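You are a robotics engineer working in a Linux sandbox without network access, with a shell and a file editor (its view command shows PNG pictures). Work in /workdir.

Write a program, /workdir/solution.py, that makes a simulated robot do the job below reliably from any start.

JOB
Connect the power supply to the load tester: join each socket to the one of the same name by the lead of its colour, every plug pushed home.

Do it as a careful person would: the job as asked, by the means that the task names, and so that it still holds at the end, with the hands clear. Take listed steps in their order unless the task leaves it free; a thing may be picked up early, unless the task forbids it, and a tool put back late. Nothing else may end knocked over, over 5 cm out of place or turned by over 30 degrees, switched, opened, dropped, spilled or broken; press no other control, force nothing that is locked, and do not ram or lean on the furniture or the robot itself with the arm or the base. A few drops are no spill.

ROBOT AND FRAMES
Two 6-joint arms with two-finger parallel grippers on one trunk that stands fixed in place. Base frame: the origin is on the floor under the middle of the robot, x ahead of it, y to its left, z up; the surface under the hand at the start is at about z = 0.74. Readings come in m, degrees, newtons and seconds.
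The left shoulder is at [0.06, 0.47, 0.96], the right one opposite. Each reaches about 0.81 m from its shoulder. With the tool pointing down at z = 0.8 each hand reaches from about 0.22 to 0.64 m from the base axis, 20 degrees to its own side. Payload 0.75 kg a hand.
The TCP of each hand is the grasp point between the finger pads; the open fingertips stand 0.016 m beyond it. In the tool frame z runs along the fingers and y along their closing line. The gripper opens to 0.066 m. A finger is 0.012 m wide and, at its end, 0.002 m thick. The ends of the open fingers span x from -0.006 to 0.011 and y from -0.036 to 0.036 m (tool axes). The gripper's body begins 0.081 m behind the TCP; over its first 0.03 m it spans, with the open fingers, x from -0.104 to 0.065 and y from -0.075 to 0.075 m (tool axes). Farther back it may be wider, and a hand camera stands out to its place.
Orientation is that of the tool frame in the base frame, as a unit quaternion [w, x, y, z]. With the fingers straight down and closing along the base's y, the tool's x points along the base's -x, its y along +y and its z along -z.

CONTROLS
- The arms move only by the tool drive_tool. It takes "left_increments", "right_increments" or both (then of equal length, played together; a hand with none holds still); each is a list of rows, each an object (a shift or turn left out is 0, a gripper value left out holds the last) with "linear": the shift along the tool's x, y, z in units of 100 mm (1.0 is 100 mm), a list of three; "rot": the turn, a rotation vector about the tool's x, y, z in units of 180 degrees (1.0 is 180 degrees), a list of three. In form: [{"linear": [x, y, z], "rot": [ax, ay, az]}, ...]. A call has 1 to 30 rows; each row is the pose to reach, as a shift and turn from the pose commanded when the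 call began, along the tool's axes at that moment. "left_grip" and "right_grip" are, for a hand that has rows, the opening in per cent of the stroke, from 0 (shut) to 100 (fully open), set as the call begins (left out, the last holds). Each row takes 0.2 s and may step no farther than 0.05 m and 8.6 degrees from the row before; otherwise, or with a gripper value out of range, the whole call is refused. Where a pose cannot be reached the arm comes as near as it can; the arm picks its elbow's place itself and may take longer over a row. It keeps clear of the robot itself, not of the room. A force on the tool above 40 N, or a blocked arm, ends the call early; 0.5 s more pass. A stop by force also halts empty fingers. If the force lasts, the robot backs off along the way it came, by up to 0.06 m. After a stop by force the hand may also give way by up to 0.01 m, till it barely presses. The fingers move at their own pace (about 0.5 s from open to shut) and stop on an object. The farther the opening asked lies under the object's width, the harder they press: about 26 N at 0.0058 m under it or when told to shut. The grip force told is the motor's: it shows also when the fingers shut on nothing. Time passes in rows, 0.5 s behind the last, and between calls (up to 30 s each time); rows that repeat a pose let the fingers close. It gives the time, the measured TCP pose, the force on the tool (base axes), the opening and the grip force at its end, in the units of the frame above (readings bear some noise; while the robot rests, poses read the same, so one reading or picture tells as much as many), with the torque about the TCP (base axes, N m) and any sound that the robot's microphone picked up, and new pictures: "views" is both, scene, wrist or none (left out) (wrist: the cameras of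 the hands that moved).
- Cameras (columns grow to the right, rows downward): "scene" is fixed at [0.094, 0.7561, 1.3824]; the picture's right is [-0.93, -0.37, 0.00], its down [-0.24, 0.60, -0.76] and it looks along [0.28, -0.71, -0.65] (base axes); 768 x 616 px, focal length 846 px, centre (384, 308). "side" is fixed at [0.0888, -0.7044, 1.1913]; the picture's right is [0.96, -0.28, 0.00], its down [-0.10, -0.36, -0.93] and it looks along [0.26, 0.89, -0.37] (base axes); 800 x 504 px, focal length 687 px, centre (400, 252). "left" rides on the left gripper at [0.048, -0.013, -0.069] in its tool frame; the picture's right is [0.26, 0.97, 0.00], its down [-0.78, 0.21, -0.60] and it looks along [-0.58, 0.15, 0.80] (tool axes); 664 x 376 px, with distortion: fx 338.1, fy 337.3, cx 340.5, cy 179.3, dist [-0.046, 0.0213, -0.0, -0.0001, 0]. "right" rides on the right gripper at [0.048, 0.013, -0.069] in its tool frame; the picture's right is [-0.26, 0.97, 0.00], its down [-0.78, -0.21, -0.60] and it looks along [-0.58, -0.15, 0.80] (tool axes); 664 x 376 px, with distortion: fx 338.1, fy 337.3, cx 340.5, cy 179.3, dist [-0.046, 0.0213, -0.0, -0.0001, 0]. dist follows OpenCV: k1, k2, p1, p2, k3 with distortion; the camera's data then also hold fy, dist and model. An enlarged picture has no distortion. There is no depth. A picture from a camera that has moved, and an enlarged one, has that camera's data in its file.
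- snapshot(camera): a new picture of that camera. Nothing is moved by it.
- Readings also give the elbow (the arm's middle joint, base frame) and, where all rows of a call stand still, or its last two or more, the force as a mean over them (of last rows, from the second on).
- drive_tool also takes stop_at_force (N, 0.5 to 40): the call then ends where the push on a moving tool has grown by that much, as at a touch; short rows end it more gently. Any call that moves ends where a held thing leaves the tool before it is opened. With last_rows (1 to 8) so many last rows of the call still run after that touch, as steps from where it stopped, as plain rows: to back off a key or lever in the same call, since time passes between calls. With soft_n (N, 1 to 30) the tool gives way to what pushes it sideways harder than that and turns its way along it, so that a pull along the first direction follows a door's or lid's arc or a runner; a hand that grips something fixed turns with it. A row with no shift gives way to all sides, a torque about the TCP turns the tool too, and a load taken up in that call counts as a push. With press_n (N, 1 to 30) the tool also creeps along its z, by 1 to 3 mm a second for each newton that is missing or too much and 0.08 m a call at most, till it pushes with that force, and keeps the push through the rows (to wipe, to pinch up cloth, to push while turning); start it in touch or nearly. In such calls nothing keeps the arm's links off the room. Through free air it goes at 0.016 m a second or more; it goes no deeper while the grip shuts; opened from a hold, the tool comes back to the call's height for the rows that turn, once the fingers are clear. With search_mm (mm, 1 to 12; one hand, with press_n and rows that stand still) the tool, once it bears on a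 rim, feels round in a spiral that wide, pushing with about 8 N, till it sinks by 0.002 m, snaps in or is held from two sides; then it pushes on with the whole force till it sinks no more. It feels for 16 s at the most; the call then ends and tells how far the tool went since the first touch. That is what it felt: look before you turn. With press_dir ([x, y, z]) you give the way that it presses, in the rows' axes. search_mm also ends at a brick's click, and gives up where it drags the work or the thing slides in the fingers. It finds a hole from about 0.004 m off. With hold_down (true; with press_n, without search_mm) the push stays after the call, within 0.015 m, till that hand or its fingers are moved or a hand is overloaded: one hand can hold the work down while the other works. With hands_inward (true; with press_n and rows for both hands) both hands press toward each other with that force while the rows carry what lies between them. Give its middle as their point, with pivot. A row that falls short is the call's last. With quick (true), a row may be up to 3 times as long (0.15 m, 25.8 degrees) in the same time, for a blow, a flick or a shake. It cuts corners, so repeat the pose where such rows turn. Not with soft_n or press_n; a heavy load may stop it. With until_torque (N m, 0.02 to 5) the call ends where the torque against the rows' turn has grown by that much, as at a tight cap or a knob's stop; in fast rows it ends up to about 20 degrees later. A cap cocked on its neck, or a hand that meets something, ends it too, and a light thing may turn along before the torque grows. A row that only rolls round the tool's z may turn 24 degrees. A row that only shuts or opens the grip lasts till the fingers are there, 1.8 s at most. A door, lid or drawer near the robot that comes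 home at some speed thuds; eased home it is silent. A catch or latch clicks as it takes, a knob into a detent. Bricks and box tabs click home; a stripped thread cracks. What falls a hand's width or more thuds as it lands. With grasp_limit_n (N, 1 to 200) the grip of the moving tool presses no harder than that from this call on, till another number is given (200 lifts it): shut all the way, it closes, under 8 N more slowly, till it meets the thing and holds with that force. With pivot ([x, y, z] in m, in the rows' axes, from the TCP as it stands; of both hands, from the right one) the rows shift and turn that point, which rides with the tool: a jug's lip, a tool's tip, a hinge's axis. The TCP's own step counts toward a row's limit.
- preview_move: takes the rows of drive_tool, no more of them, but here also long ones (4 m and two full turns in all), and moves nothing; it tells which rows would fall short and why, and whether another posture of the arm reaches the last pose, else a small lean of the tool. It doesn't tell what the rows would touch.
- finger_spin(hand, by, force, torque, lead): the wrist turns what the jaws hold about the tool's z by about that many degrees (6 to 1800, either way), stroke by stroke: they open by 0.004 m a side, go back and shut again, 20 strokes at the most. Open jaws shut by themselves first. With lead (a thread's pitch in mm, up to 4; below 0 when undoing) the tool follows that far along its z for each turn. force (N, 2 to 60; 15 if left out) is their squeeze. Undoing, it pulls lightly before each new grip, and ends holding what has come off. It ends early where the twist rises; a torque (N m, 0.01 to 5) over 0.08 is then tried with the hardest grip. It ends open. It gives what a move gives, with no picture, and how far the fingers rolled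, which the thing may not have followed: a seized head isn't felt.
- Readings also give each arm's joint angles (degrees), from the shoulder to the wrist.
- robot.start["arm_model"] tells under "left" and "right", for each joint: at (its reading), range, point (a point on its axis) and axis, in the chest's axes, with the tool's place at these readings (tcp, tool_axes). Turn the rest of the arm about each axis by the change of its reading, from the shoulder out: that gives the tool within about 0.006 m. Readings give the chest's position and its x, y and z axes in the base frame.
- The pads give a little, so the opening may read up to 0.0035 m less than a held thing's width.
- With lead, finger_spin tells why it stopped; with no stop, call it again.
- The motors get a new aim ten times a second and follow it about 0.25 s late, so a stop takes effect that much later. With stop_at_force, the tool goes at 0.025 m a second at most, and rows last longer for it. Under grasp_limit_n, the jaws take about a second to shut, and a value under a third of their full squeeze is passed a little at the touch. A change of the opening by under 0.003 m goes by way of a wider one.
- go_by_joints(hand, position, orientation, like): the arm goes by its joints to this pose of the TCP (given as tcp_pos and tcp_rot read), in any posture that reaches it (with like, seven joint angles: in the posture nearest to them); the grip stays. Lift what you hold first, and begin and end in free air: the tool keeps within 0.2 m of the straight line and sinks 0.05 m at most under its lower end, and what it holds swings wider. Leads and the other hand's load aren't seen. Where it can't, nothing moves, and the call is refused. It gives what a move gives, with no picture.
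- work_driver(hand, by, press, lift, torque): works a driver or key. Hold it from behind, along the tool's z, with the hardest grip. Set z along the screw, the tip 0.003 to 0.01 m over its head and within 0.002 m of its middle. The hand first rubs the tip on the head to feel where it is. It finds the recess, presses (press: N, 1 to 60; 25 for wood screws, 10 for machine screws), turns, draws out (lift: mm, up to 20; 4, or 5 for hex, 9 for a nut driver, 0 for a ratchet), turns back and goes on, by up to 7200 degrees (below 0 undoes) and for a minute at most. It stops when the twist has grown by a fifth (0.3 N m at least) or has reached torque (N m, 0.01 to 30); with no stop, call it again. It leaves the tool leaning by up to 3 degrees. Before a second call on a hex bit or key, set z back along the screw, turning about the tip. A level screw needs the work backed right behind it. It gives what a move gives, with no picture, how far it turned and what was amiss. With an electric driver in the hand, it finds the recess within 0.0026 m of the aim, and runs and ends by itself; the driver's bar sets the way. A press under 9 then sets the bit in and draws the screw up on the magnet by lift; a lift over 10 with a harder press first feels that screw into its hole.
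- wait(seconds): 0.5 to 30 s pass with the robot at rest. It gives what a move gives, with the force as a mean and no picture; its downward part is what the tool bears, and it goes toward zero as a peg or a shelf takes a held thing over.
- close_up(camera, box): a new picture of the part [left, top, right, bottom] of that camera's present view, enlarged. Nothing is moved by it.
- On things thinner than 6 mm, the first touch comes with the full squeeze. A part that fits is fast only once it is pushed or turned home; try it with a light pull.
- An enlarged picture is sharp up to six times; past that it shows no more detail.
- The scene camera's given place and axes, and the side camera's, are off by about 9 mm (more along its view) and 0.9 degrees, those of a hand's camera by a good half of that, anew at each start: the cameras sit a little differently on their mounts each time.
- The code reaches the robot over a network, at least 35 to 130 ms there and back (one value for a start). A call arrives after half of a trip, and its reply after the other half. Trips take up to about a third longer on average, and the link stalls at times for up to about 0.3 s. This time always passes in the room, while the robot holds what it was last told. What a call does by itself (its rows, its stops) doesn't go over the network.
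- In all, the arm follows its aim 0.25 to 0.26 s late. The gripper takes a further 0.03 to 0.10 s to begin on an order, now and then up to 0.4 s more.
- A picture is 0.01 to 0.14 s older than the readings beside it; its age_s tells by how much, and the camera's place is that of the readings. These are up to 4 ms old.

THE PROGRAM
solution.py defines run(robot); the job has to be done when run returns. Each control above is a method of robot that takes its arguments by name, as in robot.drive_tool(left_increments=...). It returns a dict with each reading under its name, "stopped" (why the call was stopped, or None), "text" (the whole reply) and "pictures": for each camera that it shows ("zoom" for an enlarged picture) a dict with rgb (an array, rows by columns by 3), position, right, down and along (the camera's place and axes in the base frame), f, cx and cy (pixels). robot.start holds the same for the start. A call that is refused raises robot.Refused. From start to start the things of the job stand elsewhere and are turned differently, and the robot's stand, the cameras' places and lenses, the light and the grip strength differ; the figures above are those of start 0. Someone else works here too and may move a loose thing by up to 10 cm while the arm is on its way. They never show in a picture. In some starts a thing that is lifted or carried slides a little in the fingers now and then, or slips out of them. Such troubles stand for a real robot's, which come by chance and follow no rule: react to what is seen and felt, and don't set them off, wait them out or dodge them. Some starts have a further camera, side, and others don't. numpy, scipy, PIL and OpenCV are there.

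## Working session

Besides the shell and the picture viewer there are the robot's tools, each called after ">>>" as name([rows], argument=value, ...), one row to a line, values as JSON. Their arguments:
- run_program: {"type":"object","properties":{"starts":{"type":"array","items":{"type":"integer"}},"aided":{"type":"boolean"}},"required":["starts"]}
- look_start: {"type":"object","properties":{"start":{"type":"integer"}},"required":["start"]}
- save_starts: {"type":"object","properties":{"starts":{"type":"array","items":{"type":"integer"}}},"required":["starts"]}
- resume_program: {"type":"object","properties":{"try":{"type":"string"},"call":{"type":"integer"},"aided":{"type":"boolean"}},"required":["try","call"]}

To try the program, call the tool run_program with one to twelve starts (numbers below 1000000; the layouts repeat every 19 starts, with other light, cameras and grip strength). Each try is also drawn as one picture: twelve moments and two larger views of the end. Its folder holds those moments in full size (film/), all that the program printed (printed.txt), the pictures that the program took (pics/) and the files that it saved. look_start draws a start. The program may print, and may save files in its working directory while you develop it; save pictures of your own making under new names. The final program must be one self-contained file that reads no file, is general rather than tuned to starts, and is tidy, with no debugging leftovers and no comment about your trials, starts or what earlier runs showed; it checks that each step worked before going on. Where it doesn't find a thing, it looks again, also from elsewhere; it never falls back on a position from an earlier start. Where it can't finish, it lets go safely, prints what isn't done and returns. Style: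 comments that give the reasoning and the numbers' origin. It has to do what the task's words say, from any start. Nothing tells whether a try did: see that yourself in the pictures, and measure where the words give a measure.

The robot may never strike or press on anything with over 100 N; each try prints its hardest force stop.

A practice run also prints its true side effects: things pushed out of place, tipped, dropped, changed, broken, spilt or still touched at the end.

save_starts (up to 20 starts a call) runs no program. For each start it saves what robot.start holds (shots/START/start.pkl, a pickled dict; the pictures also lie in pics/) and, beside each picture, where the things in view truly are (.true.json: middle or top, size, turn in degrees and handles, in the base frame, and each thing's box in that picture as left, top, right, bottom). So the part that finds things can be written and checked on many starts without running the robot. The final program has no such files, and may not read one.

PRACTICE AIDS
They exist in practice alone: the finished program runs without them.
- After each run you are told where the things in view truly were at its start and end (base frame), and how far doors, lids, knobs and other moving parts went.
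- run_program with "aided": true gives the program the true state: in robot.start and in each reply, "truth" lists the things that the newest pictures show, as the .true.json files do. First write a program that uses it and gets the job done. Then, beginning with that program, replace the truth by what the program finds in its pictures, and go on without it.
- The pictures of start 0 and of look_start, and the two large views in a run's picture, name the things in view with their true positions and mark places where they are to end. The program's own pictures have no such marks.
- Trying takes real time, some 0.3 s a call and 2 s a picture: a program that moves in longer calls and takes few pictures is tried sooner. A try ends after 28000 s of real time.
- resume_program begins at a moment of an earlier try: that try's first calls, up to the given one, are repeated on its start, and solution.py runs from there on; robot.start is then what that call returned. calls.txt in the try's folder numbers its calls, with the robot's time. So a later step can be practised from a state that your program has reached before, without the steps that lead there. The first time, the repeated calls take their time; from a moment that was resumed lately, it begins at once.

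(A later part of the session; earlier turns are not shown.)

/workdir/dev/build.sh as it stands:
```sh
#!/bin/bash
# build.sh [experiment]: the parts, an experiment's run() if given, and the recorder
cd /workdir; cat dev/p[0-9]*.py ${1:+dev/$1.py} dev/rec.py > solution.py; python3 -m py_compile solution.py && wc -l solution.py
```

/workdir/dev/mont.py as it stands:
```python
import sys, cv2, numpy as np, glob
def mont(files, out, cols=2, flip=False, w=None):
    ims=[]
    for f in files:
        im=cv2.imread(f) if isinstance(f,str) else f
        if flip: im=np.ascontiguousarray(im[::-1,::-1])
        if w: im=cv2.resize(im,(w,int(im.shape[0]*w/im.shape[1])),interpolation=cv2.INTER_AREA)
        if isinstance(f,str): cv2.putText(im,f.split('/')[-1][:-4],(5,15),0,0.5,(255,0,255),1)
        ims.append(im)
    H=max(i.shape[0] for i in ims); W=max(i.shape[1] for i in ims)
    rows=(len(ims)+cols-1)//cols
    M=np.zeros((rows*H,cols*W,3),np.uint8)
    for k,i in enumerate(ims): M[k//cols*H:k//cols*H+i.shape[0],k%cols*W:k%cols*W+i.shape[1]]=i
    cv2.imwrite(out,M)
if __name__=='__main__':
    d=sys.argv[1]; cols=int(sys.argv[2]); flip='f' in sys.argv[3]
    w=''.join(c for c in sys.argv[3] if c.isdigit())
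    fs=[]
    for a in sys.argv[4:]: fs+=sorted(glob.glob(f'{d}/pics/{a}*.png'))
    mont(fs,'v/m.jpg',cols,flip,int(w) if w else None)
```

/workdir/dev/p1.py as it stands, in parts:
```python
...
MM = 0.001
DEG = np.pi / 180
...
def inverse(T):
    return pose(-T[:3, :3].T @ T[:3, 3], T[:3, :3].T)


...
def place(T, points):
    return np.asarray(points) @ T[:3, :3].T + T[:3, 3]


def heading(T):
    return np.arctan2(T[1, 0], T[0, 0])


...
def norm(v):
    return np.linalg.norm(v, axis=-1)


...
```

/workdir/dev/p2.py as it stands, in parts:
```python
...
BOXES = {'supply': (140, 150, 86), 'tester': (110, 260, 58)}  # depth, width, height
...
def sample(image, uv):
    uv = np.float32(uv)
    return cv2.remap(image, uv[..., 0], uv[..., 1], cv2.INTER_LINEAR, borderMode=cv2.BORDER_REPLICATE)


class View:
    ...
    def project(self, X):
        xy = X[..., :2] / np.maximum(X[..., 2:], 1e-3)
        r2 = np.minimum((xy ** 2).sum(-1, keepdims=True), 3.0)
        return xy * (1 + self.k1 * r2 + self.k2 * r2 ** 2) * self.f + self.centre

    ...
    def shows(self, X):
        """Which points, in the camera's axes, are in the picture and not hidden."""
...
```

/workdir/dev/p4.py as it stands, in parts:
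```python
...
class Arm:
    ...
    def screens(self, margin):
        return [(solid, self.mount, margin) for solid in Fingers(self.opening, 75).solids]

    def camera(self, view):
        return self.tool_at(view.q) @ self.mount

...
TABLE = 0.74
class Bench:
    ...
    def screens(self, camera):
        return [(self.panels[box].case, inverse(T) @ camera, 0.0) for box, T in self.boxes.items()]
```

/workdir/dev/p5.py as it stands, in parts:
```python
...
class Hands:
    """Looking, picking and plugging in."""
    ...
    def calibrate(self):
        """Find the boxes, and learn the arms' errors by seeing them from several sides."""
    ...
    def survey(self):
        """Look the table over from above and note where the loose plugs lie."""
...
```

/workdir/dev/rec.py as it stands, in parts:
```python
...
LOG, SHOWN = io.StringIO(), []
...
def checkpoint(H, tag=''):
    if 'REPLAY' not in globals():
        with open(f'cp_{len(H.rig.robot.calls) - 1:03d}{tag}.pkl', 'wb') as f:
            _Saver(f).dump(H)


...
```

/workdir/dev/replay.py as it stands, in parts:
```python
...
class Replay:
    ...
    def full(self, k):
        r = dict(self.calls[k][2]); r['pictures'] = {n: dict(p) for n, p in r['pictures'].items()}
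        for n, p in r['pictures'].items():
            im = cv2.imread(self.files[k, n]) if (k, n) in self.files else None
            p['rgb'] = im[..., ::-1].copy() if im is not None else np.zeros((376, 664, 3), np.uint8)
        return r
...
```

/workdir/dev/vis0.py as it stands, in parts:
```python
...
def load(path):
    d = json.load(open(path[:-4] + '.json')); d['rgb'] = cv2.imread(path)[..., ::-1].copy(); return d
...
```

```bash
cd /workdir; ls runs; cat runs/009*/log.txt | cut -c1-300
```

```text
002_start0
003_start10
003_start5
004_start5
005_start10
005_start8
006_start3
007_start5
008_start5
009_start5
tau per N [-0.33 -0.14 -0.28 -0.12 -0.1   0.  ] deg per N [-0.44 -0.03 -0.07 -0.64 -0.16  0.02]
#1 t=98.5 drive_tool [2.8s]
zero dc [ 0.    0.   -0.01 -0.    0.    0.01] dq [-0.07 -1.05  1.05  0.71 -0.54 -1.31] tau [-0.03  0.09  0.65 -0.08  0.44 -0.05] F [-1.54  1.4   0.64] dx [-2.48  0.47  4.23]
#2 t=100.5 drive_tool [3.2s]
push 4 dc [-1.76 -0.12 -0.29 -2.56 -0.65  0.08] dq [ 0.27 -1.07  1.29 -0.64 -0.77 -0.66] tau [2.85 0.84 2.91 1.18 1.36 0.11] F [-10.7    1.36   1.62] dx [-2.51  0.47  3.97]
#3 t=102.5 drive_tool [3.5s]
push 8 dc [-3.52 -0.24 -0.57 -5.11 -1.29  0.15] dq [ 0.55 -0.96  1.68 -2.92 -1.76  0.4 ] tau [4.93 4.44 5.84 2.19 1.84 0.15] F [-16.22   0.6   -4.15] dx [-0.    0.48  2.97]
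#4 t=104.5 drive_tool [4.8s] heard: snap
push 12 dc [-5.29 -0.36 -0.85 -7.66 -1.94  0.21] dq [ 0.83 -0.96  1.85 -4.19 -2.    0.96] tau [8.85 4.7  7.81 3.45 2.44 0.3 ] F [-27.07  -0.7   -2.42] dx [0.4  0.16 3.04]
#5 t=106.6 drive_tool [4.0s]
push 0 dc [ 0.    0.   -0.01 -0.    0.    0.01] dq [-0.17 -0.87  1.26 -0.1  -1.54 -1.59] tau [-0.26 -0.03 -1.54 -0.49 -0.85 -0.13] F [ 4.66 -3.08 -1.82] dx [0.22 0.71 2.61]
#6 t=108.6 drive_tool [3.4s]
joint 0 3 dc [ 1.24 -0.12 -0.29 -2.56 -0.65  0.08] dq [ 0.32 -0.84  1.35 -1.95 -1.37 -0.26] tau [-1.05  4.44  2.85  0.2   0.7   0.06] F [ 0.27  2.23 -8.1 ] dx [0.09 0.79 2.76]
#7 t=110.6 drive_tool [3.3s]
joint 0 -3 dc [-4.76 -0.12 -0.29 -2.56 -0.65  0.08] dq [ 0.14 -0.9   1.26 -1.16 -1.31 -1.26] tau [ 5.71  1.61  2.44  1.53  0.47 -0.12] F [-11.99  -4.31  -1.06] dx [0.09 0.66 3.26]
#8 t=112.6 drive_tool [3.7s]
joint 1 1.5 dc [-1.76  1.38 -0.29 -2.55 -0.65  0.08] dq [ 0.18 -0.81  1.2  -1.45 -1.26 -0.78] tau [ 3.03 -2.79  0.74  0.74  1.    0.08] F [-10.55   0.73   8.4 ] dx [0.37 0.8  2.92]
#9 t=114.6 drive_tool [2.8s]
joint 1 -1.5 dc [-1.76 -1.62 -0.29 -2.56 -0.65  0.08] dq [ 0.21 -0.83  1.26 -1.46 -1.3  -0.85] tau [ 2.4   4.38  1.75  0.73 -0.3  -0.09] F [-1.34 -4.93 -9.16] dx [0.08 0.71 2.82]
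#10 t=116.6 drive_tool [4.3s]
joint 2 1.5 dc [-1.76 -0.12  1.21 -2.55 -0.65  0.08] dq [ 0.13 -1.09  1.81 -1.6  -2.04 -1.51] tau [ 2.3  -1.75 -2.32  0.17 -1.19 -0.01] F [ 0.43 -6.28  1.69] dx [0.16 1.28 2.97]
#11 t=118.7 drive_tool [3.7s]
joint 2 -1.5 dc [-1.76 -0.12 -1.79 -2.56 -0.65  0.08] dq [ 0.15 -0.85  1.19 -1.18 -1.26 -1.01] tau [2.09 5.96 6.61 1.31 2.35 0.01] F [-11.9    4.45  -7.2 ] dx [0.17 0.55 3.15]
#12 t=120.7 drive_tool [4.4s]
joint 3 5 dc [-1.76 -0.12 -0.29  2.44 -0.65  0.08] dq [-0.84 -0.8   0.95  2.83 -1.47 -1.82] tau [ 1.03 -0.14 -0.4  -0.21 -0.1  -0.21] F [-0.14 -2.31  0.2 ] dx [-0.16 -0.04  2.19]
#13 t=122.7 drive_tool [4.7s]
joint 3 -5 dc [-1.76 -0.12 -0.29 -7.56 -0.65  0.08] dq [ 1.1  -0.76  1.61 -5.3  -1.28  0.37] tau [4.17 4.34 3.94 1.96 0.56 0.27] F [-10.58  -2.3   -6.6 ] dx [0.49 1.34 2.76]
#14 t=124.7 drive_tool [4.5s]
joint 4 3 dc [-1.76 -0.12 -0.29 -2.55  2.35  0.08] dq [ 0.46 -0.74  0.82 -2.11 -0.22 -1.4 ] tau [ 2.56  2.17 -2.05  0.34 -2.38 -0.16] F [  5.38 -10.41  -8.54] dx [-0.23  1.45  3.86]
#15 t=126.7 drive_tool [4.8s]
joint 4 -3 dc [-1.76 -0.12 -0.29 -2.56 -3.65  0.08] dq [-0.11 -0.82  1.93 -1.09 -3.25 -0.26] tau [2.05 0.32 5.46 1.05 3.33 0.2 ] F [-17.37   8.41   6.49] dx [ 1.62 -0.36  0.42]
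#16 t=128.8 drive_tool [4.5s]
joint 5 4 dc [-1.76 -0.12 -0.29 -2.56 -0.65  4.08] dq [ 0.18 -0.78  1.5  -1.69 -2.27  2.37] tau [ 2.92  4.26  1.83  0.9  -0.35 -0.08] F [-2.5  -5.17 -8.85] dx [ 1.15 -0.72  1.85]
#17 t=130.8 drive_tool [3.9s]
joint 5 -4 dc [-1.76 -0.12 -0.29 -2.56 -0.65 -3.92] dq [ 0.08 -0.73  1.27 -1.34 -1.47 -2.9 ] tau [2.41 1.86 1.98 1.14 0.35 0.29] F [-6.54 -1.28 -2.65] dx [0.67 1.36 1.96]
#18 t=132.8 drive_tool [3.4s]
zero dc [ 0.    0.   -0.01 -0.    0.    0.01] dq [-0.28 -0.83  1.23  0.22 -1.67 -1.56] tau [-0.44  0.37 -1.36 -0.4  -0.91 -0.1 ] F [ 4.94 -2.81 -2.74] dx [0.54 0.62 2.26]
#19 t=134.4 drive_tool [2.4s]
pull -2 dc [ 0.88  0.06  0.13  1.28  0.33 -0.02] dq [-0.29 -0.8   1.09  0.51 -1.35 -1.25] tau [-1.73 -0.64 -2.8  -0.9  -1.4  -0.08] F [ 9.06 -3.03 -1.94] dx [0.04 0.62 2.37]
#20 t=136.2 drive_tool [3.9s]
pull -4 dc [ 1.77  0.12  0.27  2.55  0.65 -0.06] dq [-0.45 -0.84  0.99  1.65 -1.01 -1.23] tau [-2.88 -1.15 -3.24 -1.32 -1.46 -0.09] F [11.02 -1.74 -1.23] dx [-1.29  0.52  2.49]
#21 t=137.8 drive_tool [3.7s] heard: pop
pull -6 dc [ 2.65  0.18  0.41  3.83  0.97 -0.09] dq [-0.38 -0.95  0.95  3.2  -0.42 -0.72] tau [-3.64 -2.95 -4.12 -1.3  -1.57  0.06] F [11.57 -0.48  2.34] dx [-5.43 -1.04  2.65]
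real 80s, in calls 80s, calls 22
```

```bash
cd /workdir; ls v | head -60; python3 - <<'E'
import json,glob
t=json.load(open('shots/5/pics/000_scene.true.json'))
print(t.keys()); print([x['name'] for x in t['things']])
print(glob.glob('shots/5/pics/*'))
E
grep -l "ortho\|def layout" dev/*.py
```

```text
m.jpg
m.png
m1.jpg
m2.jpg
plugs.pkl
scenes0.jpg
scenes1.jpg
scenes2.jpg
scenes3.jpg
dict_keys(['time_s', 'things'])
['orange test lead', 'orange block plug', 'orange block plug', 'blue test lead', 'blue block plug', 'blue block plug', 'red test lead', 'red block plug', 'red block plug', 'yellow test lead', 'yellow block plug', 'yellow block plug', 'green test lead', 'green block plug', 'green block plug']
['shots/5/pics/000_scene.png', 'shots/5/pics/000_left.json', 'shots/5/pics/000_left.png', 'shots/5/pics/000_side.true.json', 'shots/5/pics/000_scene.json', 'shots/5/pics/000_scene.true.json', 'shots/5/pics/000_right.true.json', 'shots/5/pics/000_right.png', 'shots/5/pics/000_left.true.json', 'shots/5/pics/000_side.json', 'shots/5/pics/000_right.json', 'shots/5/pics/000_side.png']
```

```bash
cd /workdir; cat > dev/e9.py <<'E'


def run(robot):
    H = Hands(robot); rig, bench = H.rig, H.bench
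    print(H.calibrate(), file=LOG)
    for a in H.arms: print(a.hand, a.errors[:6] / DEG, a.errors[6:] / U, a.sag / DEG, a.slack / DEG, file=LOG)
    for b, T in bench.boxes.items(): print(b, T[:3, 3] * 1000, heading(T) / DEG, file=LOG)
    print('misfits', np.round(bench.misfits), file=LOG)
    H.survey()
    for v in H.overview: v.rgb = np.uint8(v.rgb)
    checkpoint(H)
E
bash dev/build.sh e9
```

```text
1074 solution.py
```

>>> run_program(starts=[0,1,2,3,4,6,7,8,9,10,11,12], aided=true)

```text
start 0: the program ran to its end; ended at 31 s after 13 calls; force stops 0; side effects: none; picture: runs/010_start0/film.png
truly, at the start (base frame, m): orange test lead middle [0.228, 0.101, 0.744]; orange block plug middle [0.236, 0.322, 0.746], turned -2.0 degrees; orange block plug middle [0.22, -0.12, 0.746], turned 178.0 degrees; blue test lead middle [0.322, 0.131, 0.744]; blue block plug middle [0.37, 0.347, 0.746], turned -13.0 degrees; blue block plug middle [0.274, -0.084, 0.746], turned 167.0 degrees; red test lead middle [0.341, 0.032, 0.746]; red block plug middle [0.312, 0.251, 0.747], turned 11.0 degrees; red block plug middle [0.354, -0.188, 0.746], turned -178.0 degrees; yellow test lead middle [0.451, 0.016, 0.744]; yellow block plug middle [0.458, 0.237, 0.746], turned -1.0 degrees; yellow block plug middle [0.432, -0.204, 0.746], turned 172.0 degrees; green test lead middle [0.44, 0.098, 0.746]; green block plug middle [0.43, 0.319, 0.746], turned 0.0 degrees; green block plug middle [0.458, -0.122, 0.747], turned -175.0 degrees
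truly, at the end (base frame, m): orange test lead middle [0.228, 0.101, 0.744]; orange block plug middle [0.236, 0.322, 0.746], turned -2.0 degrees; orange block plug middle [0.22, -0.12, 0.746], turned 178.0 degrees; blue test lead middle [0.322, 0.131, 0.744]; blue block plug middle [0.37, 0.347, 0.746], turned -13.0 degrees; blue block plug middle [0.274, -0.084, 0.746], turned 167.0 degrees; red test lead middle [0.341, 0.032, 0.746]; red block plug middle [0.312, 0.251, 0.747], turned 11.0 degrees; red block plug middle [0.354, -0.188, 0.746], turned -178.0 degrees; yellow test lead middle [0.451, 0.016, 0.744]; yellow block plug middle [0.458, 0.237, 0.746], turned -1.0 degrees; yellow block plug middle [0.432, -0.204, 0.746], turned 172.0 degrees; green test lead middle [0.44, 0.098, 0.746]; green block plug middle [0.43, 0.319, 0.746], turned 0.0 degrees; green block plug middle [0.458, -0.122, 0.747], turned -175.0 degrees; one key cap middle [0.5, 0.538, 0.754], turned -90.0 degrees

start 1: the program ran to its end; ended at 33 s after 13 calls; force stops 0; side effects: none; picture: runs/010_start1/film.png
truly, at the start (base frame, m): orange test lead middle [0.274, 0.04, 0.744]; orange block plug middle [0.262, 0.261, 0.746], turned 3.0 degrees; orange block plug middle [0.287, -0.18, 0.746], turned -177.0 degrees; blue test lead middle [0.334, 0.017, 0.744]; blue block plug middle [0.322, 0.238, 0.746], turned 3.0 degrees; blue block plug middle [0.347, -0.203, 0.746], turned -177.0 degrees; red test lead middle [0.38, -0.024, 0.744]; red block plug middle [0.37, 0.197, 0.746], turned 3.0 degrees; red block plug middle [0.39, -0.245, 0.746], turned -177.0 degrees; yellow test lead middle [0.445, 0.133, 0.744]; yellow block plug middle [0.459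, 0.354, 0.746], turned -4.0 degrees; yellow block plug middle [0.431, -0.087, 0.746], turned 176.0 degrees; green test lead middle [0.507, 0.023, 0.744]; green block plug middle [0.509, 0.244, 0.746], turned -1.0 degrees; green block plug middle [0.505, -0.198, 0.746], turned 179.0 degrees
truly, at the end (base frame, m): orange test lead middle [0.274, 0.04, 0.744]; orange block plug middle [0.262, 0.261, 0.746], turned 3.0 degrees; orange block plug middle [0.287, -0.18, 0.746], turned -177.0 degrees; blue test lead middle [0.334, 0.017, 0.744]; blue block plug middle [0.322, 0.238, 0.746], turned 3.0 degrees; blue block plug middle [0.347, -0.203, 0.746], turned -177.0 degrees; red test lead middle [0.38, -0.024, 0.744]; red block plug middle [0.37, 0.197, 0.746], turned 3.0 degrees; red block plug middle [0.39, -0.245, 0.746], turned -177.0 degrees; yellow test lead middle [0.445, 0.133, 0.744]; yellow block plug middle [0.459, 0.354, 0.746], turned -4.0 degrees; yellow block plug middle [0.431, -0.087, 0.746], turned 176.0 degrees; green test lead middle [0.507, 0.023, 0.744]; green block plug middle [0.509, 0.244, 0.746], turned -1.0 degrees; green block plug middle [0.505, -0.198, 0.746], turned 179.0 degrees; one key cap middle [0.55, 0.488, 0.754], turned -90.0 degrees

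start 2: the program ran to its end; ended at 36 s after 13 calls; force stops 0; side effects: none; picture: runs/010_start2/film.png
truly, at the start (base frame, m): orange test lead middle [0.281, 0.045, 0.744]; orange block plug middle [0.271, 0.266, 0.746], turned 3.0 degrees; orange block plug middle [0.292, -0.175, 0.746], turned -177.0 degrees; blue test lead middle [0.404, 0.138, 0.744]; blue block plug middle [0.453, 0.353, 0.747], turned -12.0 degrees; blue block plug middle [0.357, -0.078, 0.75], turned 168.0 degrees; red test lead middle [0.354, -0.028, 0.744]; red block plug middle [0.375, 0.192, 0.746], turned -6.0 degrees; red block plug middle [0.335, -0.248, 0.746], turned 174.0 degrees; yellow test lead middle [0.504, -0.025, 0.744]; yellow block plug middle [0.505, 0.196, 0.746], turned 1.0 degrees; yellow block plug middle [0.499, -0.246, 0.746], turned 179.0 degrees; green test lead middle [0.471, 0.092, 0.744]; green block plug middle [0.489, 0.313, 0.746], turned -5.0 degrees; green block plug middle [0.452, -0.128, 0.746], turned 175.0 degrees
truly, at the end (base frame, m): orange test lead middle [0.281, 0.045, 0.744]; orange block plug middle [0.271, 0.266, 0.746], turned 3.0 degrees; orange block plug middle [0.292, -0.175, 0.746], turned -177.0 degrees; blue test lead middle [0.404, 0.138, 0.744]; blue block plug middle [0.453, 0.353, 0.747], turned -12.0 degrees; blue block plug middle [0.357, -0.078, 0.75], turned 168.0 degrees; red test lead middle [0.354, -0.028, 0.744]; red block plug middle [0.375, 0.192, 0.746], turned -6.0 degrees; red block plug middle [0.335, -0.248, 0.746], turned 174.0 degrees; yellow test lead middle [0.504, -0.025, 0.744]; yellow block plug middle [0.505, 0.196, 0.746], turned 1.0 degrees; yellow block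 plug middle [0.499, -0.246, 0.746], turned 179.0 degrees; green test lead middle [0.471, 0.092, 0.744]; green block plug middle [0.489, 0.313, 0.746], turned -5.0 degrees; green block plug middle [0.452, -0.128, 0.746], turned 175.0 degrees; one key cap middle [0.55, 0.488, 0.754], turned -90.0 degrees

start 3: the program ran to its end; ended at 36 s after 13 calls; force stops 0; side effects: none; picture: runs/010_start3/film.png
truly, at the start (base frame, m): orange test lead middle [0.222, -0.028, 0.744]; orange block plug middle [0.231, 0.193, 0.746], turned -3.0 degrees; orange block plug middle [0.215, -0.249, 0.746], turned 175.0 degrees; blue test lead middle [0.258, 0.063, 0.746]; blue block plug middle [0.31, 0.277, 0.746], turned -9.0 degrees; red test lead middle [0.397, 0.137, 0.744]; red block plug middle [0.465, 0.347, 0.746], turned -16.0 degrees; red block plug middle [0.333, -0.074, 0.746], turned 167.0 degrees; yellow test lead middle [0.408, 0.035, 0.746]; yellow block plug middle [0.334, 0.243, 0.747], turned 24.0 degrees; yellow block plug middle [0.452, -0.18, 0.746], turned -174.0 degrees; green test lead middle [0.374, -0.026, 0.744]; green block plug middle [0.443, 0.182, 0.746], turned -24.0 degrees; green block plug middle [0.34, -0.243, 0.746], turned 176.0 degrees; one key cap middle [0.5, 0.488, 0.754], turned -90.0 degrees; five key cap middle [0.542, 0.488, 0.754], turned -90.0 degrees
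truly, at the end (base frame, m): orange test lead middle [0.222, -0.028, 0.744]; orange block plug middle [0.231, 0.193, 0.746], turned -3.0 degrees; orange block plug middle [0.215, -0.249, 0.746], turned 175.0 degrees; blue test lead middle [0.258, 0.063, 0.746]; blue block plug middle [0.31, 0.277, 0.746], turned -9.0 degrees; red test lead middle [0.397, 0.137, 0.744]; red block plug middle [0.465, 0.347, 0.746], turned -16.0 degrees; red block plug middle [0.333, -0.074, 0.746], turned 167.0 degrees; yellow test lead middle [0.408, 0.035, 0.746]; yellow block plug middle [0.334, 0.243, 0.747], turned 24.0 degrees; yellow block plug middle [0.452, -0.18, 0.746], turned -174.0 degrees; green test lead middle [0.374, -0.026, 0.744]; green block plug middle [0.443, 0.182, 0.746], turned -24.0 degrees; green block plug middle [0.34, -0.243, 0.746], turned 176.0 degrees; one key cap middle [0.5, 0.488, 0.754], turned -90.0 degrees; five key cap middle [0.542, 0.488, 0.754], turned -90.0 degrees

start 4: the program ran to its end; ended at 36 s after 13 calls; force stops 0; side effects: none; picture: runs/010_start4/film.png
truly, at the start (base frame, m): orange test lead middle [0.266, 0.095, 0.744]; orange block plug middle [0.265, 0.316, 0.746], turned 0.0 degrees; orange block plug middle [0.266, -0.126, 0.746], turned -180.0 degrees; blue test lead middle [0.409, 0.131, 0.744]; blue block plug middle [0.49, 0.336, 0.746], turned -21.0 degrees; blue block plug middle [0.318, -0.07, 0.746], turned 153.0 degrees; red test lead middle [0.374, 0.004, 0.746]; red block plug middle [0.365, 0.224, 0.746], turned 1.0 degrees; red block plug middle [0.397, -0.216, 0.746], turned -171.0 degrees; yellow test lead middle [0.476, 0.123, 0.748]; yellow block plug middle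 [0.419, 0.336, 0.747], turned 18.0 degrees; yellow block plug middle [0.508, -0.094, 0.747], turned -177.0 degrees; green test lead middle [0.486, 0.031, 0.744]; green block plug middle [0.487, 0.251, 0.746], turned 6.0 degrees; green block plug middle [0.459, -0.188, 0.746], turned 171.0 degrees
truly, at the end (base frame, m): orange test lead middle [0.266, 0.095, 0.744]; orange block plug middle [0.265, 0.316, 0.746], turned 0.0 degrees; orange block plug middle [0.266, -0.126, 0.746], turned -180.0 degrees; blue test lead middle [0.409, 0.131, 0.744]; blue block plug middle [0.49, 0.336, 0.746], turned -21.0 degrees; blue block plug middle [0.318, -0.07, 0.746], turned 153.0 degrees; red test lead middle [0.374, 0.004, 0.746]; red block plug middle [0.365, 0.224, 0.746], turned 1.0 degrees; red block plug middle [0.397, -0.216, 0.746], turned -171.0 degrees; yellow test lead middle [0.476, 0.123, 0.748]; yellow block plug middle [0.419, 0.336, 0.747], turned 18.0 degrees; yellow block plug middle [0.508, -0.094, 0.747], turned -177.0 degrees; green test lead middle [0.486, 0.031, 0.744]; green block plug middle [0.487, 0.251, 0.746], turned 6.0 degrees; green block plug middle [0.459, -0.188, 0.746], turned 171.0 degrees; one key cap middle [0.55, 0.488, 0.754], turned -90.0 degrees

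start 6: the program ran to its end; ended at 34 s after 13 calls; force stops 0; side effects: none; picture: runs/010_start6/film.png
truly, at the start (base frame, m): orange test lead middle [0.236, -0.06, 0.744]; orange block plug middle [0.247, 0.16, 0.746], turned -3.0 degrees; orange block plug middle [0.224, -0.281, 0.746], turned 177.0 degrees; blue test lead middle [0.266, -0.124, 0.744]; blue block plug middle [0.278, 0.097, 0.746], turned -3.0 degrees; blue block plug middle [0.254, -0.344, 0.746], turned 177.0 degrees; red test lead middle [0.452, 0.039, 0.744]; red block plug middle [0.434, 0.258, 0.746], turned 13.0 degrees; red block plug middle [0.439, -0.181, 0.746], turned 176.0 degrees; yellow test lead middle [0.36, -0.101, 0.744]; yellow block plug middle [0.367, 0.12, 0.746], turned -2.0 degrees; yellow block plug middle [0.353, -0.322, 0.746], turned 178.0 degrees; green test lead middle [0.414, -0.114, 0.744]; green block plug middle [0.389, 0.105, 0.746], turned 13.0 degrees; green block plug middle [0.419, -0.334, 0.746], turned -179.0 degrees; one key cap middle [0.5, 0.388, 0.754], turned -90.0 degrees
truly, at the end (base frame, m): orange test lead middle [0.236, -0.06, 0.744]; orange block plug middle [0.247, 0.16, 0.746], turned -3.0 degrees; orange block plug middle [0.224, -0.281, 0.746], turned 177.0 degrees; blue test lead middle [0.266, -0.124, 0.744]; blue block plug middle [0.278, 0.097, 0.746], turned -3.0 degrees; blue block plug middle [0.254, -0.344, 0.746], turned 177.0 degrees; red test lead middle [0.452, 0.039, 0.744]; red block plug middle [0.434, 0.258, 0.746], turned 13.0 degrees; red block plug middle [0.439, -0.181, 0.746], turned 176.0 degrees; yellow test lead middle [0.36, -0.101, 0.744]; yellow block plug middle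 [0.367, 0.12, 0.746], turned -2.0 degrees; yellow block plug middle [0.353, -0.322, 0.746], turned 178.0 degrees; green test lead middle [0.414, -0.114, 0.744]; green block plug middle [0.389, 0.105, 0.746], turned 13.0 degrees; green block plug middle [0.419, -0.334, 0.746], turned -179.0 degrees; one key cap middle [0.5, 0.388, 0.754], turned -90.0 degrees

start 7: the program ran to its end; ended at 29 s after 13 calls; force stops 0; side effects: none; picture: runs/010_start7/film.png
truly, at the start (base frame, m): orange test lead middle [0.273, 0.11, 0.744]; orange block plug middle [0.278, 0.331, 0.746], turned -1.0 degrees; orange block plug middle [0.269, -0.111, 0.746], turned 179.0 degrees; blue test lead middle [0.366, 0.192, 0.744]; blue block plug middle [0.38, 0.412, 0.746], turned -7.0 degrees; blue block plug middle [0.36, -0.029, 0.746], turned 177.0 degrees; red test lead middle [0.406, 0.072, 0.744]; red block plug middle [0.44, 0.289, 0.751], turned -15.0 degrees; red block plug middle [0.407, -0.148, 0.746], turned -175.0 degrees; yellow test lead middle [0.427, 0.19, 0.744]; yellow block plug middle [0.438, 0.411, 0.746], turned -3.0 degrees; yellow block plug middle [0.418, -0.03, 0.746], turned 179.0 degrees; green test lead middle [0.495, 0.094, 0.744]; green block plug middle [0.486, 0.315, 0.746], turned 2.0 degrees; green block plug middle [0.504, -0.127, 0.746], turned -178.0 degrees; one key cap middle [0.55, 0.588, 0.754], turned -90.0 degrees
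truly, at the end (base frame, m): orange test lead middle [0.273, 0.11, 0.744]; orange block plug middle [0.278, 0.331, 0.746], turned -1.0 degrees; orange block plug middle [0.269, -0.111, 0.746], turned 179.0 degrees; blue test lead middle [0.366, 0.192, 0.744]; blue block plug middle [0.38, 0.412, 0.746], turned -7.0 degrees; blue block plug middle [0.36, -0.029, 0.746], turned 177.0 degrees; red test lead middle [0.406, 0.072, 0.744]; red block plug middle [0.44, 0.289, 0.751], turned -15.0 degrees; red block plug middle [0.407, -0.148, 0.746], turned -175.0 degrees; yellow test lead middle [0.427, 0.19, 0.744]; yellow block plug middle [0.438, 0.411, 0.746], turned -3.0 degrees; yellow block plug middle [0.418, -0.03, 0.746], turned 179.0 degrees; green test lead middle [0.495, 0.094, 0.744]; green block plug middle [0.486, 0.315, 0.746], turned 2.0 degrees; green block plug middle [0.504, -0.127, 0.746], turned -178.0 degrees; one key cap middle [0.55, 0.588, 0.754], turned -90.0 degrees
cut short None ['left hand out of reach, approached as far as the arm can']

start 8: the program ran to its end; ended at 33 s after 13 calls; force stops 0; side effects: none; picture: runs/010_start8/film.png
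truly, at the start (base frame, m): orange test lead middle [0.275, 0.0, 0.744]; orange block plug middle [0.259, 0.22, 0.746], turned 4.0 degrees; orange block plug middle [0.29, -0.221, 0.746], turned -176.0 degrees; blue test lead middle [0.346, 0.128, 0.744]; blue block plug middle [0.372, 0.348, 0.746], turned -7.0 degrees; blue block plug middle [0.32, -0.091, 0.746], turned 173.0 degrees; red test lead middle [0.384, -0.017, 0.744]; red block plug middle [0.376, 0.203, 0.746], turned 2.0 degrees; red block plug middle [0.393, -0.238, 0.746], turned -178.0 degrees; yellow test lead middle [0.414, 0.055, 0.744]; yellow block plug middle [0.411, 0.276, 0.746], turned 1.0 degrees; yellow block plug middle [0.417, -0.166, 0.746], turned -179.0 degrees; green test lead middle [0.5, 0.099, 0.744]; green block plug middle [0.489, 0.319, 0.746], turned 9.0 degrees; green block plug middle [0.49, -0.122, 0.746], turned 176.0 degrees
truly, at the end (base frame, m): orange test lead middle [0.275, 0.0, 0.744]; orange block plug middle [0.259, 0.22, 0.746], turned 4.0 degrees; orange block plug middle [0.29, -0.221, 0.746], turned -176.0 degrees; blue test lead middle [0.346, 0.128, 0.744]; blue block plug middle [0.372, 0.348, 0.746], turned -7.0 degrees; blue block plug middle [0.32, -0.091, 0.746], turned 173.0 degrees; red test lead middle [0.384, -0.017, 0.744]; red block plug middle [0.376, 0.203, 0.746], turned 2.0 degrees; red block plug middle [0.393, -0.238, 0.746], turned -178.0 degrees; yellow test lead middle [0.414, 0.055, 0.744]; yellow block plug middle [0.411, 0.276, 0.746], turned 1.0 degrees; yellow block plug middle [0.417, -0.166, 0.746], turned -179.0 degrees; green test lead middle [0.5, 0.099, 0.744]; green block plug middle [0.489, 0.319, 0.746], turned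 9.0 degrees; green block plug middle [0.49, -0.122, 0.746], turned 176.0 degrees; one key cap middle [0.55, 0.488, 0.754], turned -90.0 degrees

start 9: the program ran to its end; ended at 34 s after 13 calls; force stops 0; side effects: none; picture: runs/010_start9/film.png
truly, at the start (base frame, m): orange test lead middle [0.247, 0.028, 0.744]; orange block plug middle [0.245, 0.249, 0.746], turned 0.0 degrees; orange block plug middle [0.249, -0.193, 0.746], turned -180.0 degrees; blue test lead middle [0.278, 0.106, 0.744]; blue block plug middle [0.269, 0.327, 0.746], turned 2.0 degrees; blue block plug middle [0.288, -0.114, 0.746], turned -178.0 degrees; red test lead middle [0.325, -0.024, 0.744]; red block plug middle [0.343, 0.196, 0.746], turned -5.0 degrees; red block plug middle [0.306, -0.244, 0.746], turned 175.0 degrees; yellow test lead middle [0.391, 0.127, 0.744]; yellow block plug middle [0.405, 0.348, 0.746], turned -4.0 degrees; yellow block plug middle [0.385, -0.094, 0.746], turned 178.0 degrees; green test lead middle [0.411, -0.003, 0.744]; green block plug middle [0.419, 0.218, 0.747], turned 86.0 degrees; green block plug middle [0.419, -0.223, 0.747], turned 92.0 degrees
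truly, at the end (base frame, m): orange test lead middle [0.247, 0.028, 0.744]; orange block plug middle [0.245, 0.249, 0.746], turned 0.0 degrees; orange block plug middle [0.249, -0.193, 0.746], turned -180.0 degrees; blue test lead middle [0.278, 0.106, 0.744]; blue block plug middle [0.269, 0.327, 0.746], turned 2.0 degrees; blue block plug middle [0.288, -0.114, 0.746], turned -178.0 degrees; red test lead middle [0.325, -0.024, 0.744]; red block plug middle [0.343, 0.196, 0.746], turned -5.0 degrees; red block plug middle [0.306, -0.244, 0.746], turned 175.0 degrees; yellow test lead middle [0.391, 0.127, 0.744]; yellow block plug middle [0.405, 0.348, 0.746], turned -4.0 degrees; yellow block plug middle [0.385, -0.094, 0.746], turned 178.0 degrees; green test lead middle [0.411, -0.003, 0.744]; green block plug middle [0.419, 0.218, 0.747], turned 86.0 degrees; green block plug middle [0.419, -0.223, 0.747], turned 92.0 degrees; slash key cap middle [0.5, 0.53, 0.754], turned -90.0 degrees

start 10: the program ran to its end; ended at 34 s after 13 calls; force stops 0; side effects: none; picture: runs/010_start10/film.png
truly, at the start (base frame, m): orange test lead middle [0.233, -0.032, 0.744]; orange block plug middle [0.223, 0.189, 0.746], turned 2.0 degrees; orange block plug middle [0.242, -0.253, 0.746], turned -177.0 degrees; blue test lead middle [0.286, 0.109, 0.744]; blue block plug middle [0.271, 0.329, 0.746], turned 4.0 degrees; blue block plug middle [0.3, -0.112, 0.746], turned -176.0 degrees; red test lead middle [0.321, -0.018, 0.744]; red block plug middle [0.327, 0.202, 0.746], turned -2.0 degrees; red block plug middle [0.315, -0.239, 0.746], turned 178.0 degrees; yellow test lead middle [0.446, 0.08, 0.744]; yellow block plug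 middle [0.443, 0.301, 0.746], turned 1.0 degrees; yellow block plug middle [0.449, -0.141, 0.746], turned -179.0 degrees; green test lead middle [0.416, -0.003, 0.744]; green block plug middle [0.408, 0.218, 0.746], turned 2.0 degrees; green block plug middle [0.423, -0.224, 0.746], turned -178.0 degrees
truly, at the end (base frame, m): orange test lead middle [0.233, -0.032, 0.744]; orange block plug middle [0.223, 0.189, 0.746], turned 2.0 degrees; orange block plug middle [0.242, -0.253, 0.746], turned -177.0 degrees; blue test lead middle [0.286, 0.109, 0.744]; blue block plug middle [0.271, 0.329, 0.746], turned 4.0 degrees; blue block plug middle [0.3, -0.112, 0.746], turned -176.0 degrees; red test lead middle [0.321, -0.018, 0.744]; red block plug middle [0.327, 0.202, 0.746], turned -2.0 degrees; red block plug middle [0.315, -0.239, 0.746], turned 178.0 degrees; yellow test lead middle [0.446, 0.08, 0.744]; yellow block plug middle [0.443, 0.301, 0.746], turned 1.0 degrees; yellow block plug middle [0.449, -0.141, 0.746], turned -179.0 degrees; green test lead middle [0.416, -0.003, 0.744]; green block plug middle [0.408, 0.218, 0.746], turned 2.0 degrees; green block plug middle [0.423, -0.224, 0.746], turned -178.0 degrees; plus key cap middle [0.542, 0.53, 0.754], turned -90.0 degrees

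start 11: the program ran to its end; ended at 35 s after 13 calls; force stops 0; side effects: none; picture: runs/010_start11/film.png
truly, at the start (base frame, m): orange test lead middle [0.292, 0.134, 0.744]; orange block plug middle [0.311, 0.354, 0.746], turned -3.0 degrees; orange block plug middle [0.286, -0.086, 0.746], turned -174.0 degrees; blue test lead middle [0.33, 0.064, 0.744]; blue block plug middle [0.291, 0.28, 0.747], turned 16.0 degrees; blue block plug middle [0.331, -0.155, 0.746], turned 175.0 degrees; red test lead middle [0.388, -0.003, 0.744]; red block plug middle [0.438, 0.21, 0.75], turned -20.0 degrees; red block plug middle [0.388, -0.221, 0.746], turned -170.0 degrees; yellow test lead middle [0.435, 0.11, 0.744]; yellow block plug middle [0.459, 0.33, 0.746], turned -4.0 degrees; yellow block plug middle [0.414, -0.11, 0.746], turned 176.0 degrees; green test lead middle [0.401, 0.032, 0.748]; green block plug middle [0.256, 0.197, 0.747], turned 47.0 degrees; green block plug middle [0.508, -0.158, 0.746], turned -159.0 degrees
truly, at the end (base frame, m): orange test lead middle [0.292, 0.134, 0.744]; orange block plug middle [0.311, 0.354, 0.746], turned -3.0 degrees; orange block plug middle [0.286, -0.086, 0.746], turned -174.0 degrees; blue test lead middle [0.33, 0.064, 0.744]; blue block plug middle [0.291, 0.28, 0.747], turned 16.0 degrees; blue block plug middle [0.331, -0.155, 0.746], turned 175.0 degrees; red test lead middle [0.388, -0.003, 0.744]; red block plug middle [0.438, 0.21, 0.75], turned -20.0 degrees; red block plug middle [0.388, -0.221, 0.746], turned -170.0 degrees; yellow test lead middle [0.435, 0.11, 0.744]; yellow block plug middle [0.459, 0.33, 0.746], turned -4.0 degrees; yellow block plug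 middle [0.414, -0.11, 0.746], turned 176.0 degrees; green test lead middle [0.401, 0.032, 0.748]; green block plug middle [0.256, 0.197, 0.747], turned 47.0 degrees; green block plug middle [0.508, -0.158, 0.746], turned -159.0 degrees; one key cap middle [0.55, 0.488, 0.754], turned -90.0 degrees

start 12: the program ran to its end; ended at 34 s after 13 calls; force stops 0; side effects: none; picture: runs/010_start12/film.png
truly, at the start (base frame, m): orange test lead middle [0.273, 0.053, 0.744]; orange block plug middle [0.284, 0.274, 0.746], turned -3.0 degrees; orange block plug middle [0.261, -0.167, 0.746], turned 177.0 degrees; blue test lead middle [0.373, 0.124, 0.744]; blue block plug middle [0.383, 0.344, 0.746], turned -3.0 degrees; blue block plug middle [0.369, -0.097, 0.746], turned -179.0 degrees; red test lead middle [0.351, 0.029, 0.744]; red block plug middle [0.362, 0.25, 0.746], turned -2.0 degrees; red block plug middle [0.348, -0.192, 0.746], turned -177.0 degrees; yellow test lead middle [0.51, 0.163, 0.744]; yellow block plug middle [0.515, 0.384, 0.746], turned -1.0 degrees; yellow block plug middle [0.505, -0.058, 0.746], turned 179.0 degrees; green test lead middle [0.448, 0.097, 0.744]; green block plug middle [0.452, 0.318, 0.746], turned -1.0 degrees; green block plug middle [0.444, -0.124, 0.746], turned 179.0 degrees; one key cap middle [0.55, 0.538, 0.754], turned -90.0 degrees
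truly, at the end (base frame, m): orange test lead middle [0.273, 0.053, 0.744]; orange block plug middle [0.284, 0.274, 0.746], turned -3.0 degrees; orange block plug middle [0.261, -0.167, 0.746], turned 177.0 degrees; blue test lead middle [0.373, 0.124, 0.744]; blue block plug middle [0.383, 0.344, 0.746], turned -3.0 degrees; blue block plug middle [0.369, -0.097, 0.746], turned -179.0 degrees; red test lead middle [0.351, 0.029, 0.744]; red block plug middle [0.362, 0.25, 0.746], turned -2.0 degrees; red block plug middle [0.348, -0.192, 0.746], turned -177.0 degrees; yellow test lead middle [0.51, 0.163, 0.744]; yellow block plug middle [0.515, 0.384, 0.746], turned -1.0 degrees; yellow block plug middle [0.505, -0.058, 0.746], turned 179.0 degrees; green test lead middle [0.448, 0.097, 0.744]; green block plug middle [0.452, 0.318, 0.746], turned -1.0 degrees; green block plug middle [0.444, -0.124, 0.746], turned 179.0 degrees; one key cap middle [0.55, 0.538, 0.754], turned -90.0 degrees
```

```bash
cd /workdir; tail -qn1 runs/010*/log.txt; grep -h "mount" runs/010*/log.txt | awk 'NR%4==3||NR%4==0' | cut -c1-70 | paste - -
```

```text
real 61s, in calls 43s, calls 14
real 81s, in calls 50s, calls 14
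real 94s, in calls 53s, calls 14
real 83s, in calls 50s, calls 14
real 80s, in calls 50s, calls 14
real 98s, in calls 55s, calls 14
real 96s, in calls 54s, calls 14
real 75s, in calls 49s, calls 14
real 92s, in calls 54s, calls 14
real 51s, in calls 38s, calls 14
real 74s, in calls 49s, calls 14
real 77s, in calls 47s, calls 14
mount left 8 [-3.15 -4.24  1.24 -0.5   0.17 -0.43]	mount right 7 [ 1.    0.97 -3.87 -0.59 -0.02  0.13]
mount left 8 [  4.15  -1.28 -11.8   -0.29   0.22  -0.05]	mount right 7 [ 3.64 -2.59 -0.79 -0.39  0.22  0.52]
mount left 8 [ 5.64 -1.24 -1.   -0.06  0.15  0.26]	mount right 7 [ 4.87  2.65 -1.29 -0.54 -0.21  0.42]
mount left 8 [-1.41 -2.47  4.88 -0.99 -0.   -0.22]	mount right 7 [ 3.13 -4.39 -7.84 -0.16 -0.28  0.31]
mount left 8 [ 2.89  1.25 -0.45 -0.18  0.16  0.09]	mount right 7 [-1.4   4.06  3.85 -0.53 -0.33  0.21]
mount left 8 [-7.69  0.37 10.18 -0.02 -0.49  0.45]	mount right 7 [ 2.87  3.41 -4.49 -0.29  0.06 -0.12]
mount left 8 [-1.93 -1.38  5.61  0.04 -0.21  0.01]	mount right 7 [-1.52 -4.08 -5.01 -0.49  0.31  0.09]
mount left 8 [ 2.03 -2.04  7.62 -0.49  0.17  0.21]	mount right 7 [ 0.66 -0.11  9.29 -0.44 -0.19 -0.03]
mount left 8 [-0.25  1.93 -4.   -0.48  0.64 -0.64]	mount right 8 [ 1.37  1.23  2.72 -0.22 -0.16 -0.08]
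mount left 8 [ 0.5  -1.68 -0.47 -0.31  0.09 -0.1 ]	mount right 4 [ 3.48  3.49 -1.07 -0.29 -0.55  0.46]
mount left 8 [-0.28 -0.05 -6.67 -0.48 -0.27 -0.58]	mount right 7 [ 6.8   3.69  0.67 -0.02  0.24  0.46]
mount left 8 [-3.78 -2.87  4.01 -0.06 -0.1  -0.46]	mount right 7 [ 1.67  7.07 -0.51 -0.38 -0.36 -0.15]
```

```bash
cd /workdir; export OMP_NUM_THREADS=1 OPENBLAS_NUM_THREADS=1; cat >> dev/lib.py <<'E'
U = np.r_[[MM] * 3, [DEG] * 3]
def restore(path, robot=None):
    class Loader(pickle.Unpickler):
        def persistent_load(self, name):
            return robot if name == '*robot' else globals()[name]
    return Loader(open(path, 'rb')).load()
E
sed -i '1s/.*/import glob, json, pickle, sys, io\nsys.path.insert(0, "\/workdir\/dev"); LOG, SHOWN = io.StringIO(), []/' dev/lib.py
cat > dev/t12.py <<'E'
exec(open('/workdir/dev/lib.py').read())
ims=[]
for n in (0,1,2,3,4,6,7,8,9,10,11,12):
    H=restore(glob.glob(f'runs/010_start{n}/cp_*.pkl')[0])
    xs,ys=np.arange(0.62,0.10,-0.0015),np.arange(0.52,-0.44,-0.0015)
    X=np.stack([*np.meshgrid(xs,ys,indexing='ij'),np.full((len(xs),len(ys)),TABLE+0.004)],-1)
    best=np.zeros(X.shape[:2]); im=np.zeros(X.shape,np.uint8)
    for v in H.overview:
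        cam=v.arm.camera(v); v.screens=v.arm.screens(3.0)+H.bench.screens(cam)
        C=place(inverse(cam),X); ok=v.shows(C.reshape(-1,3)).reshape(best.shape)
        w=ok*(cam[2,3]-TABLE)/norm(C)**2
        rgb=sample(np.float32(v.rgb),v.project(C)); m=w>best; im[m]=rgb[m]; best[m]=w[m]
    im=im[...,::-1].copy()
    px=lambda p:(int((0.52-p[1])/0.0015),int((0.62-p[0])/0.0015))
    for b,T in H.bench.boxes.items():
        d,w,h=BOXES[b]; cv2.polylines(im,[np.array([px(place(T,np.array(c)*MM)) for c in ((0,-w/2,0),(0,w/2,0),(d,w/2,0),(d,-w/2,0))])],True,(255,255,255),1)
    for c,L in H.lying.items():
        for T in L: cv2.arrowedLine(im,px(T[:3,3]),px(place(T,(0.045,0,0))),(255,0,255),1)
    cv2.line(im,px((0.62,0)),px((0.55,0)),(0,255,255),1)
    cv2.putText(im,f"{n}: x={H.bench.boxes['supply'][0,3]:.3f} y={H.bench.boxes['supply'][1,3]:.3f} {[len(L) for L in H.lying.values()]}",(5,15),0,0.5,(0,255,255),1)
    ims.append(im)
mont(ims,'v/m.jpg',3)
E
python3 dev/t12.py
```

```text
(no output)
```

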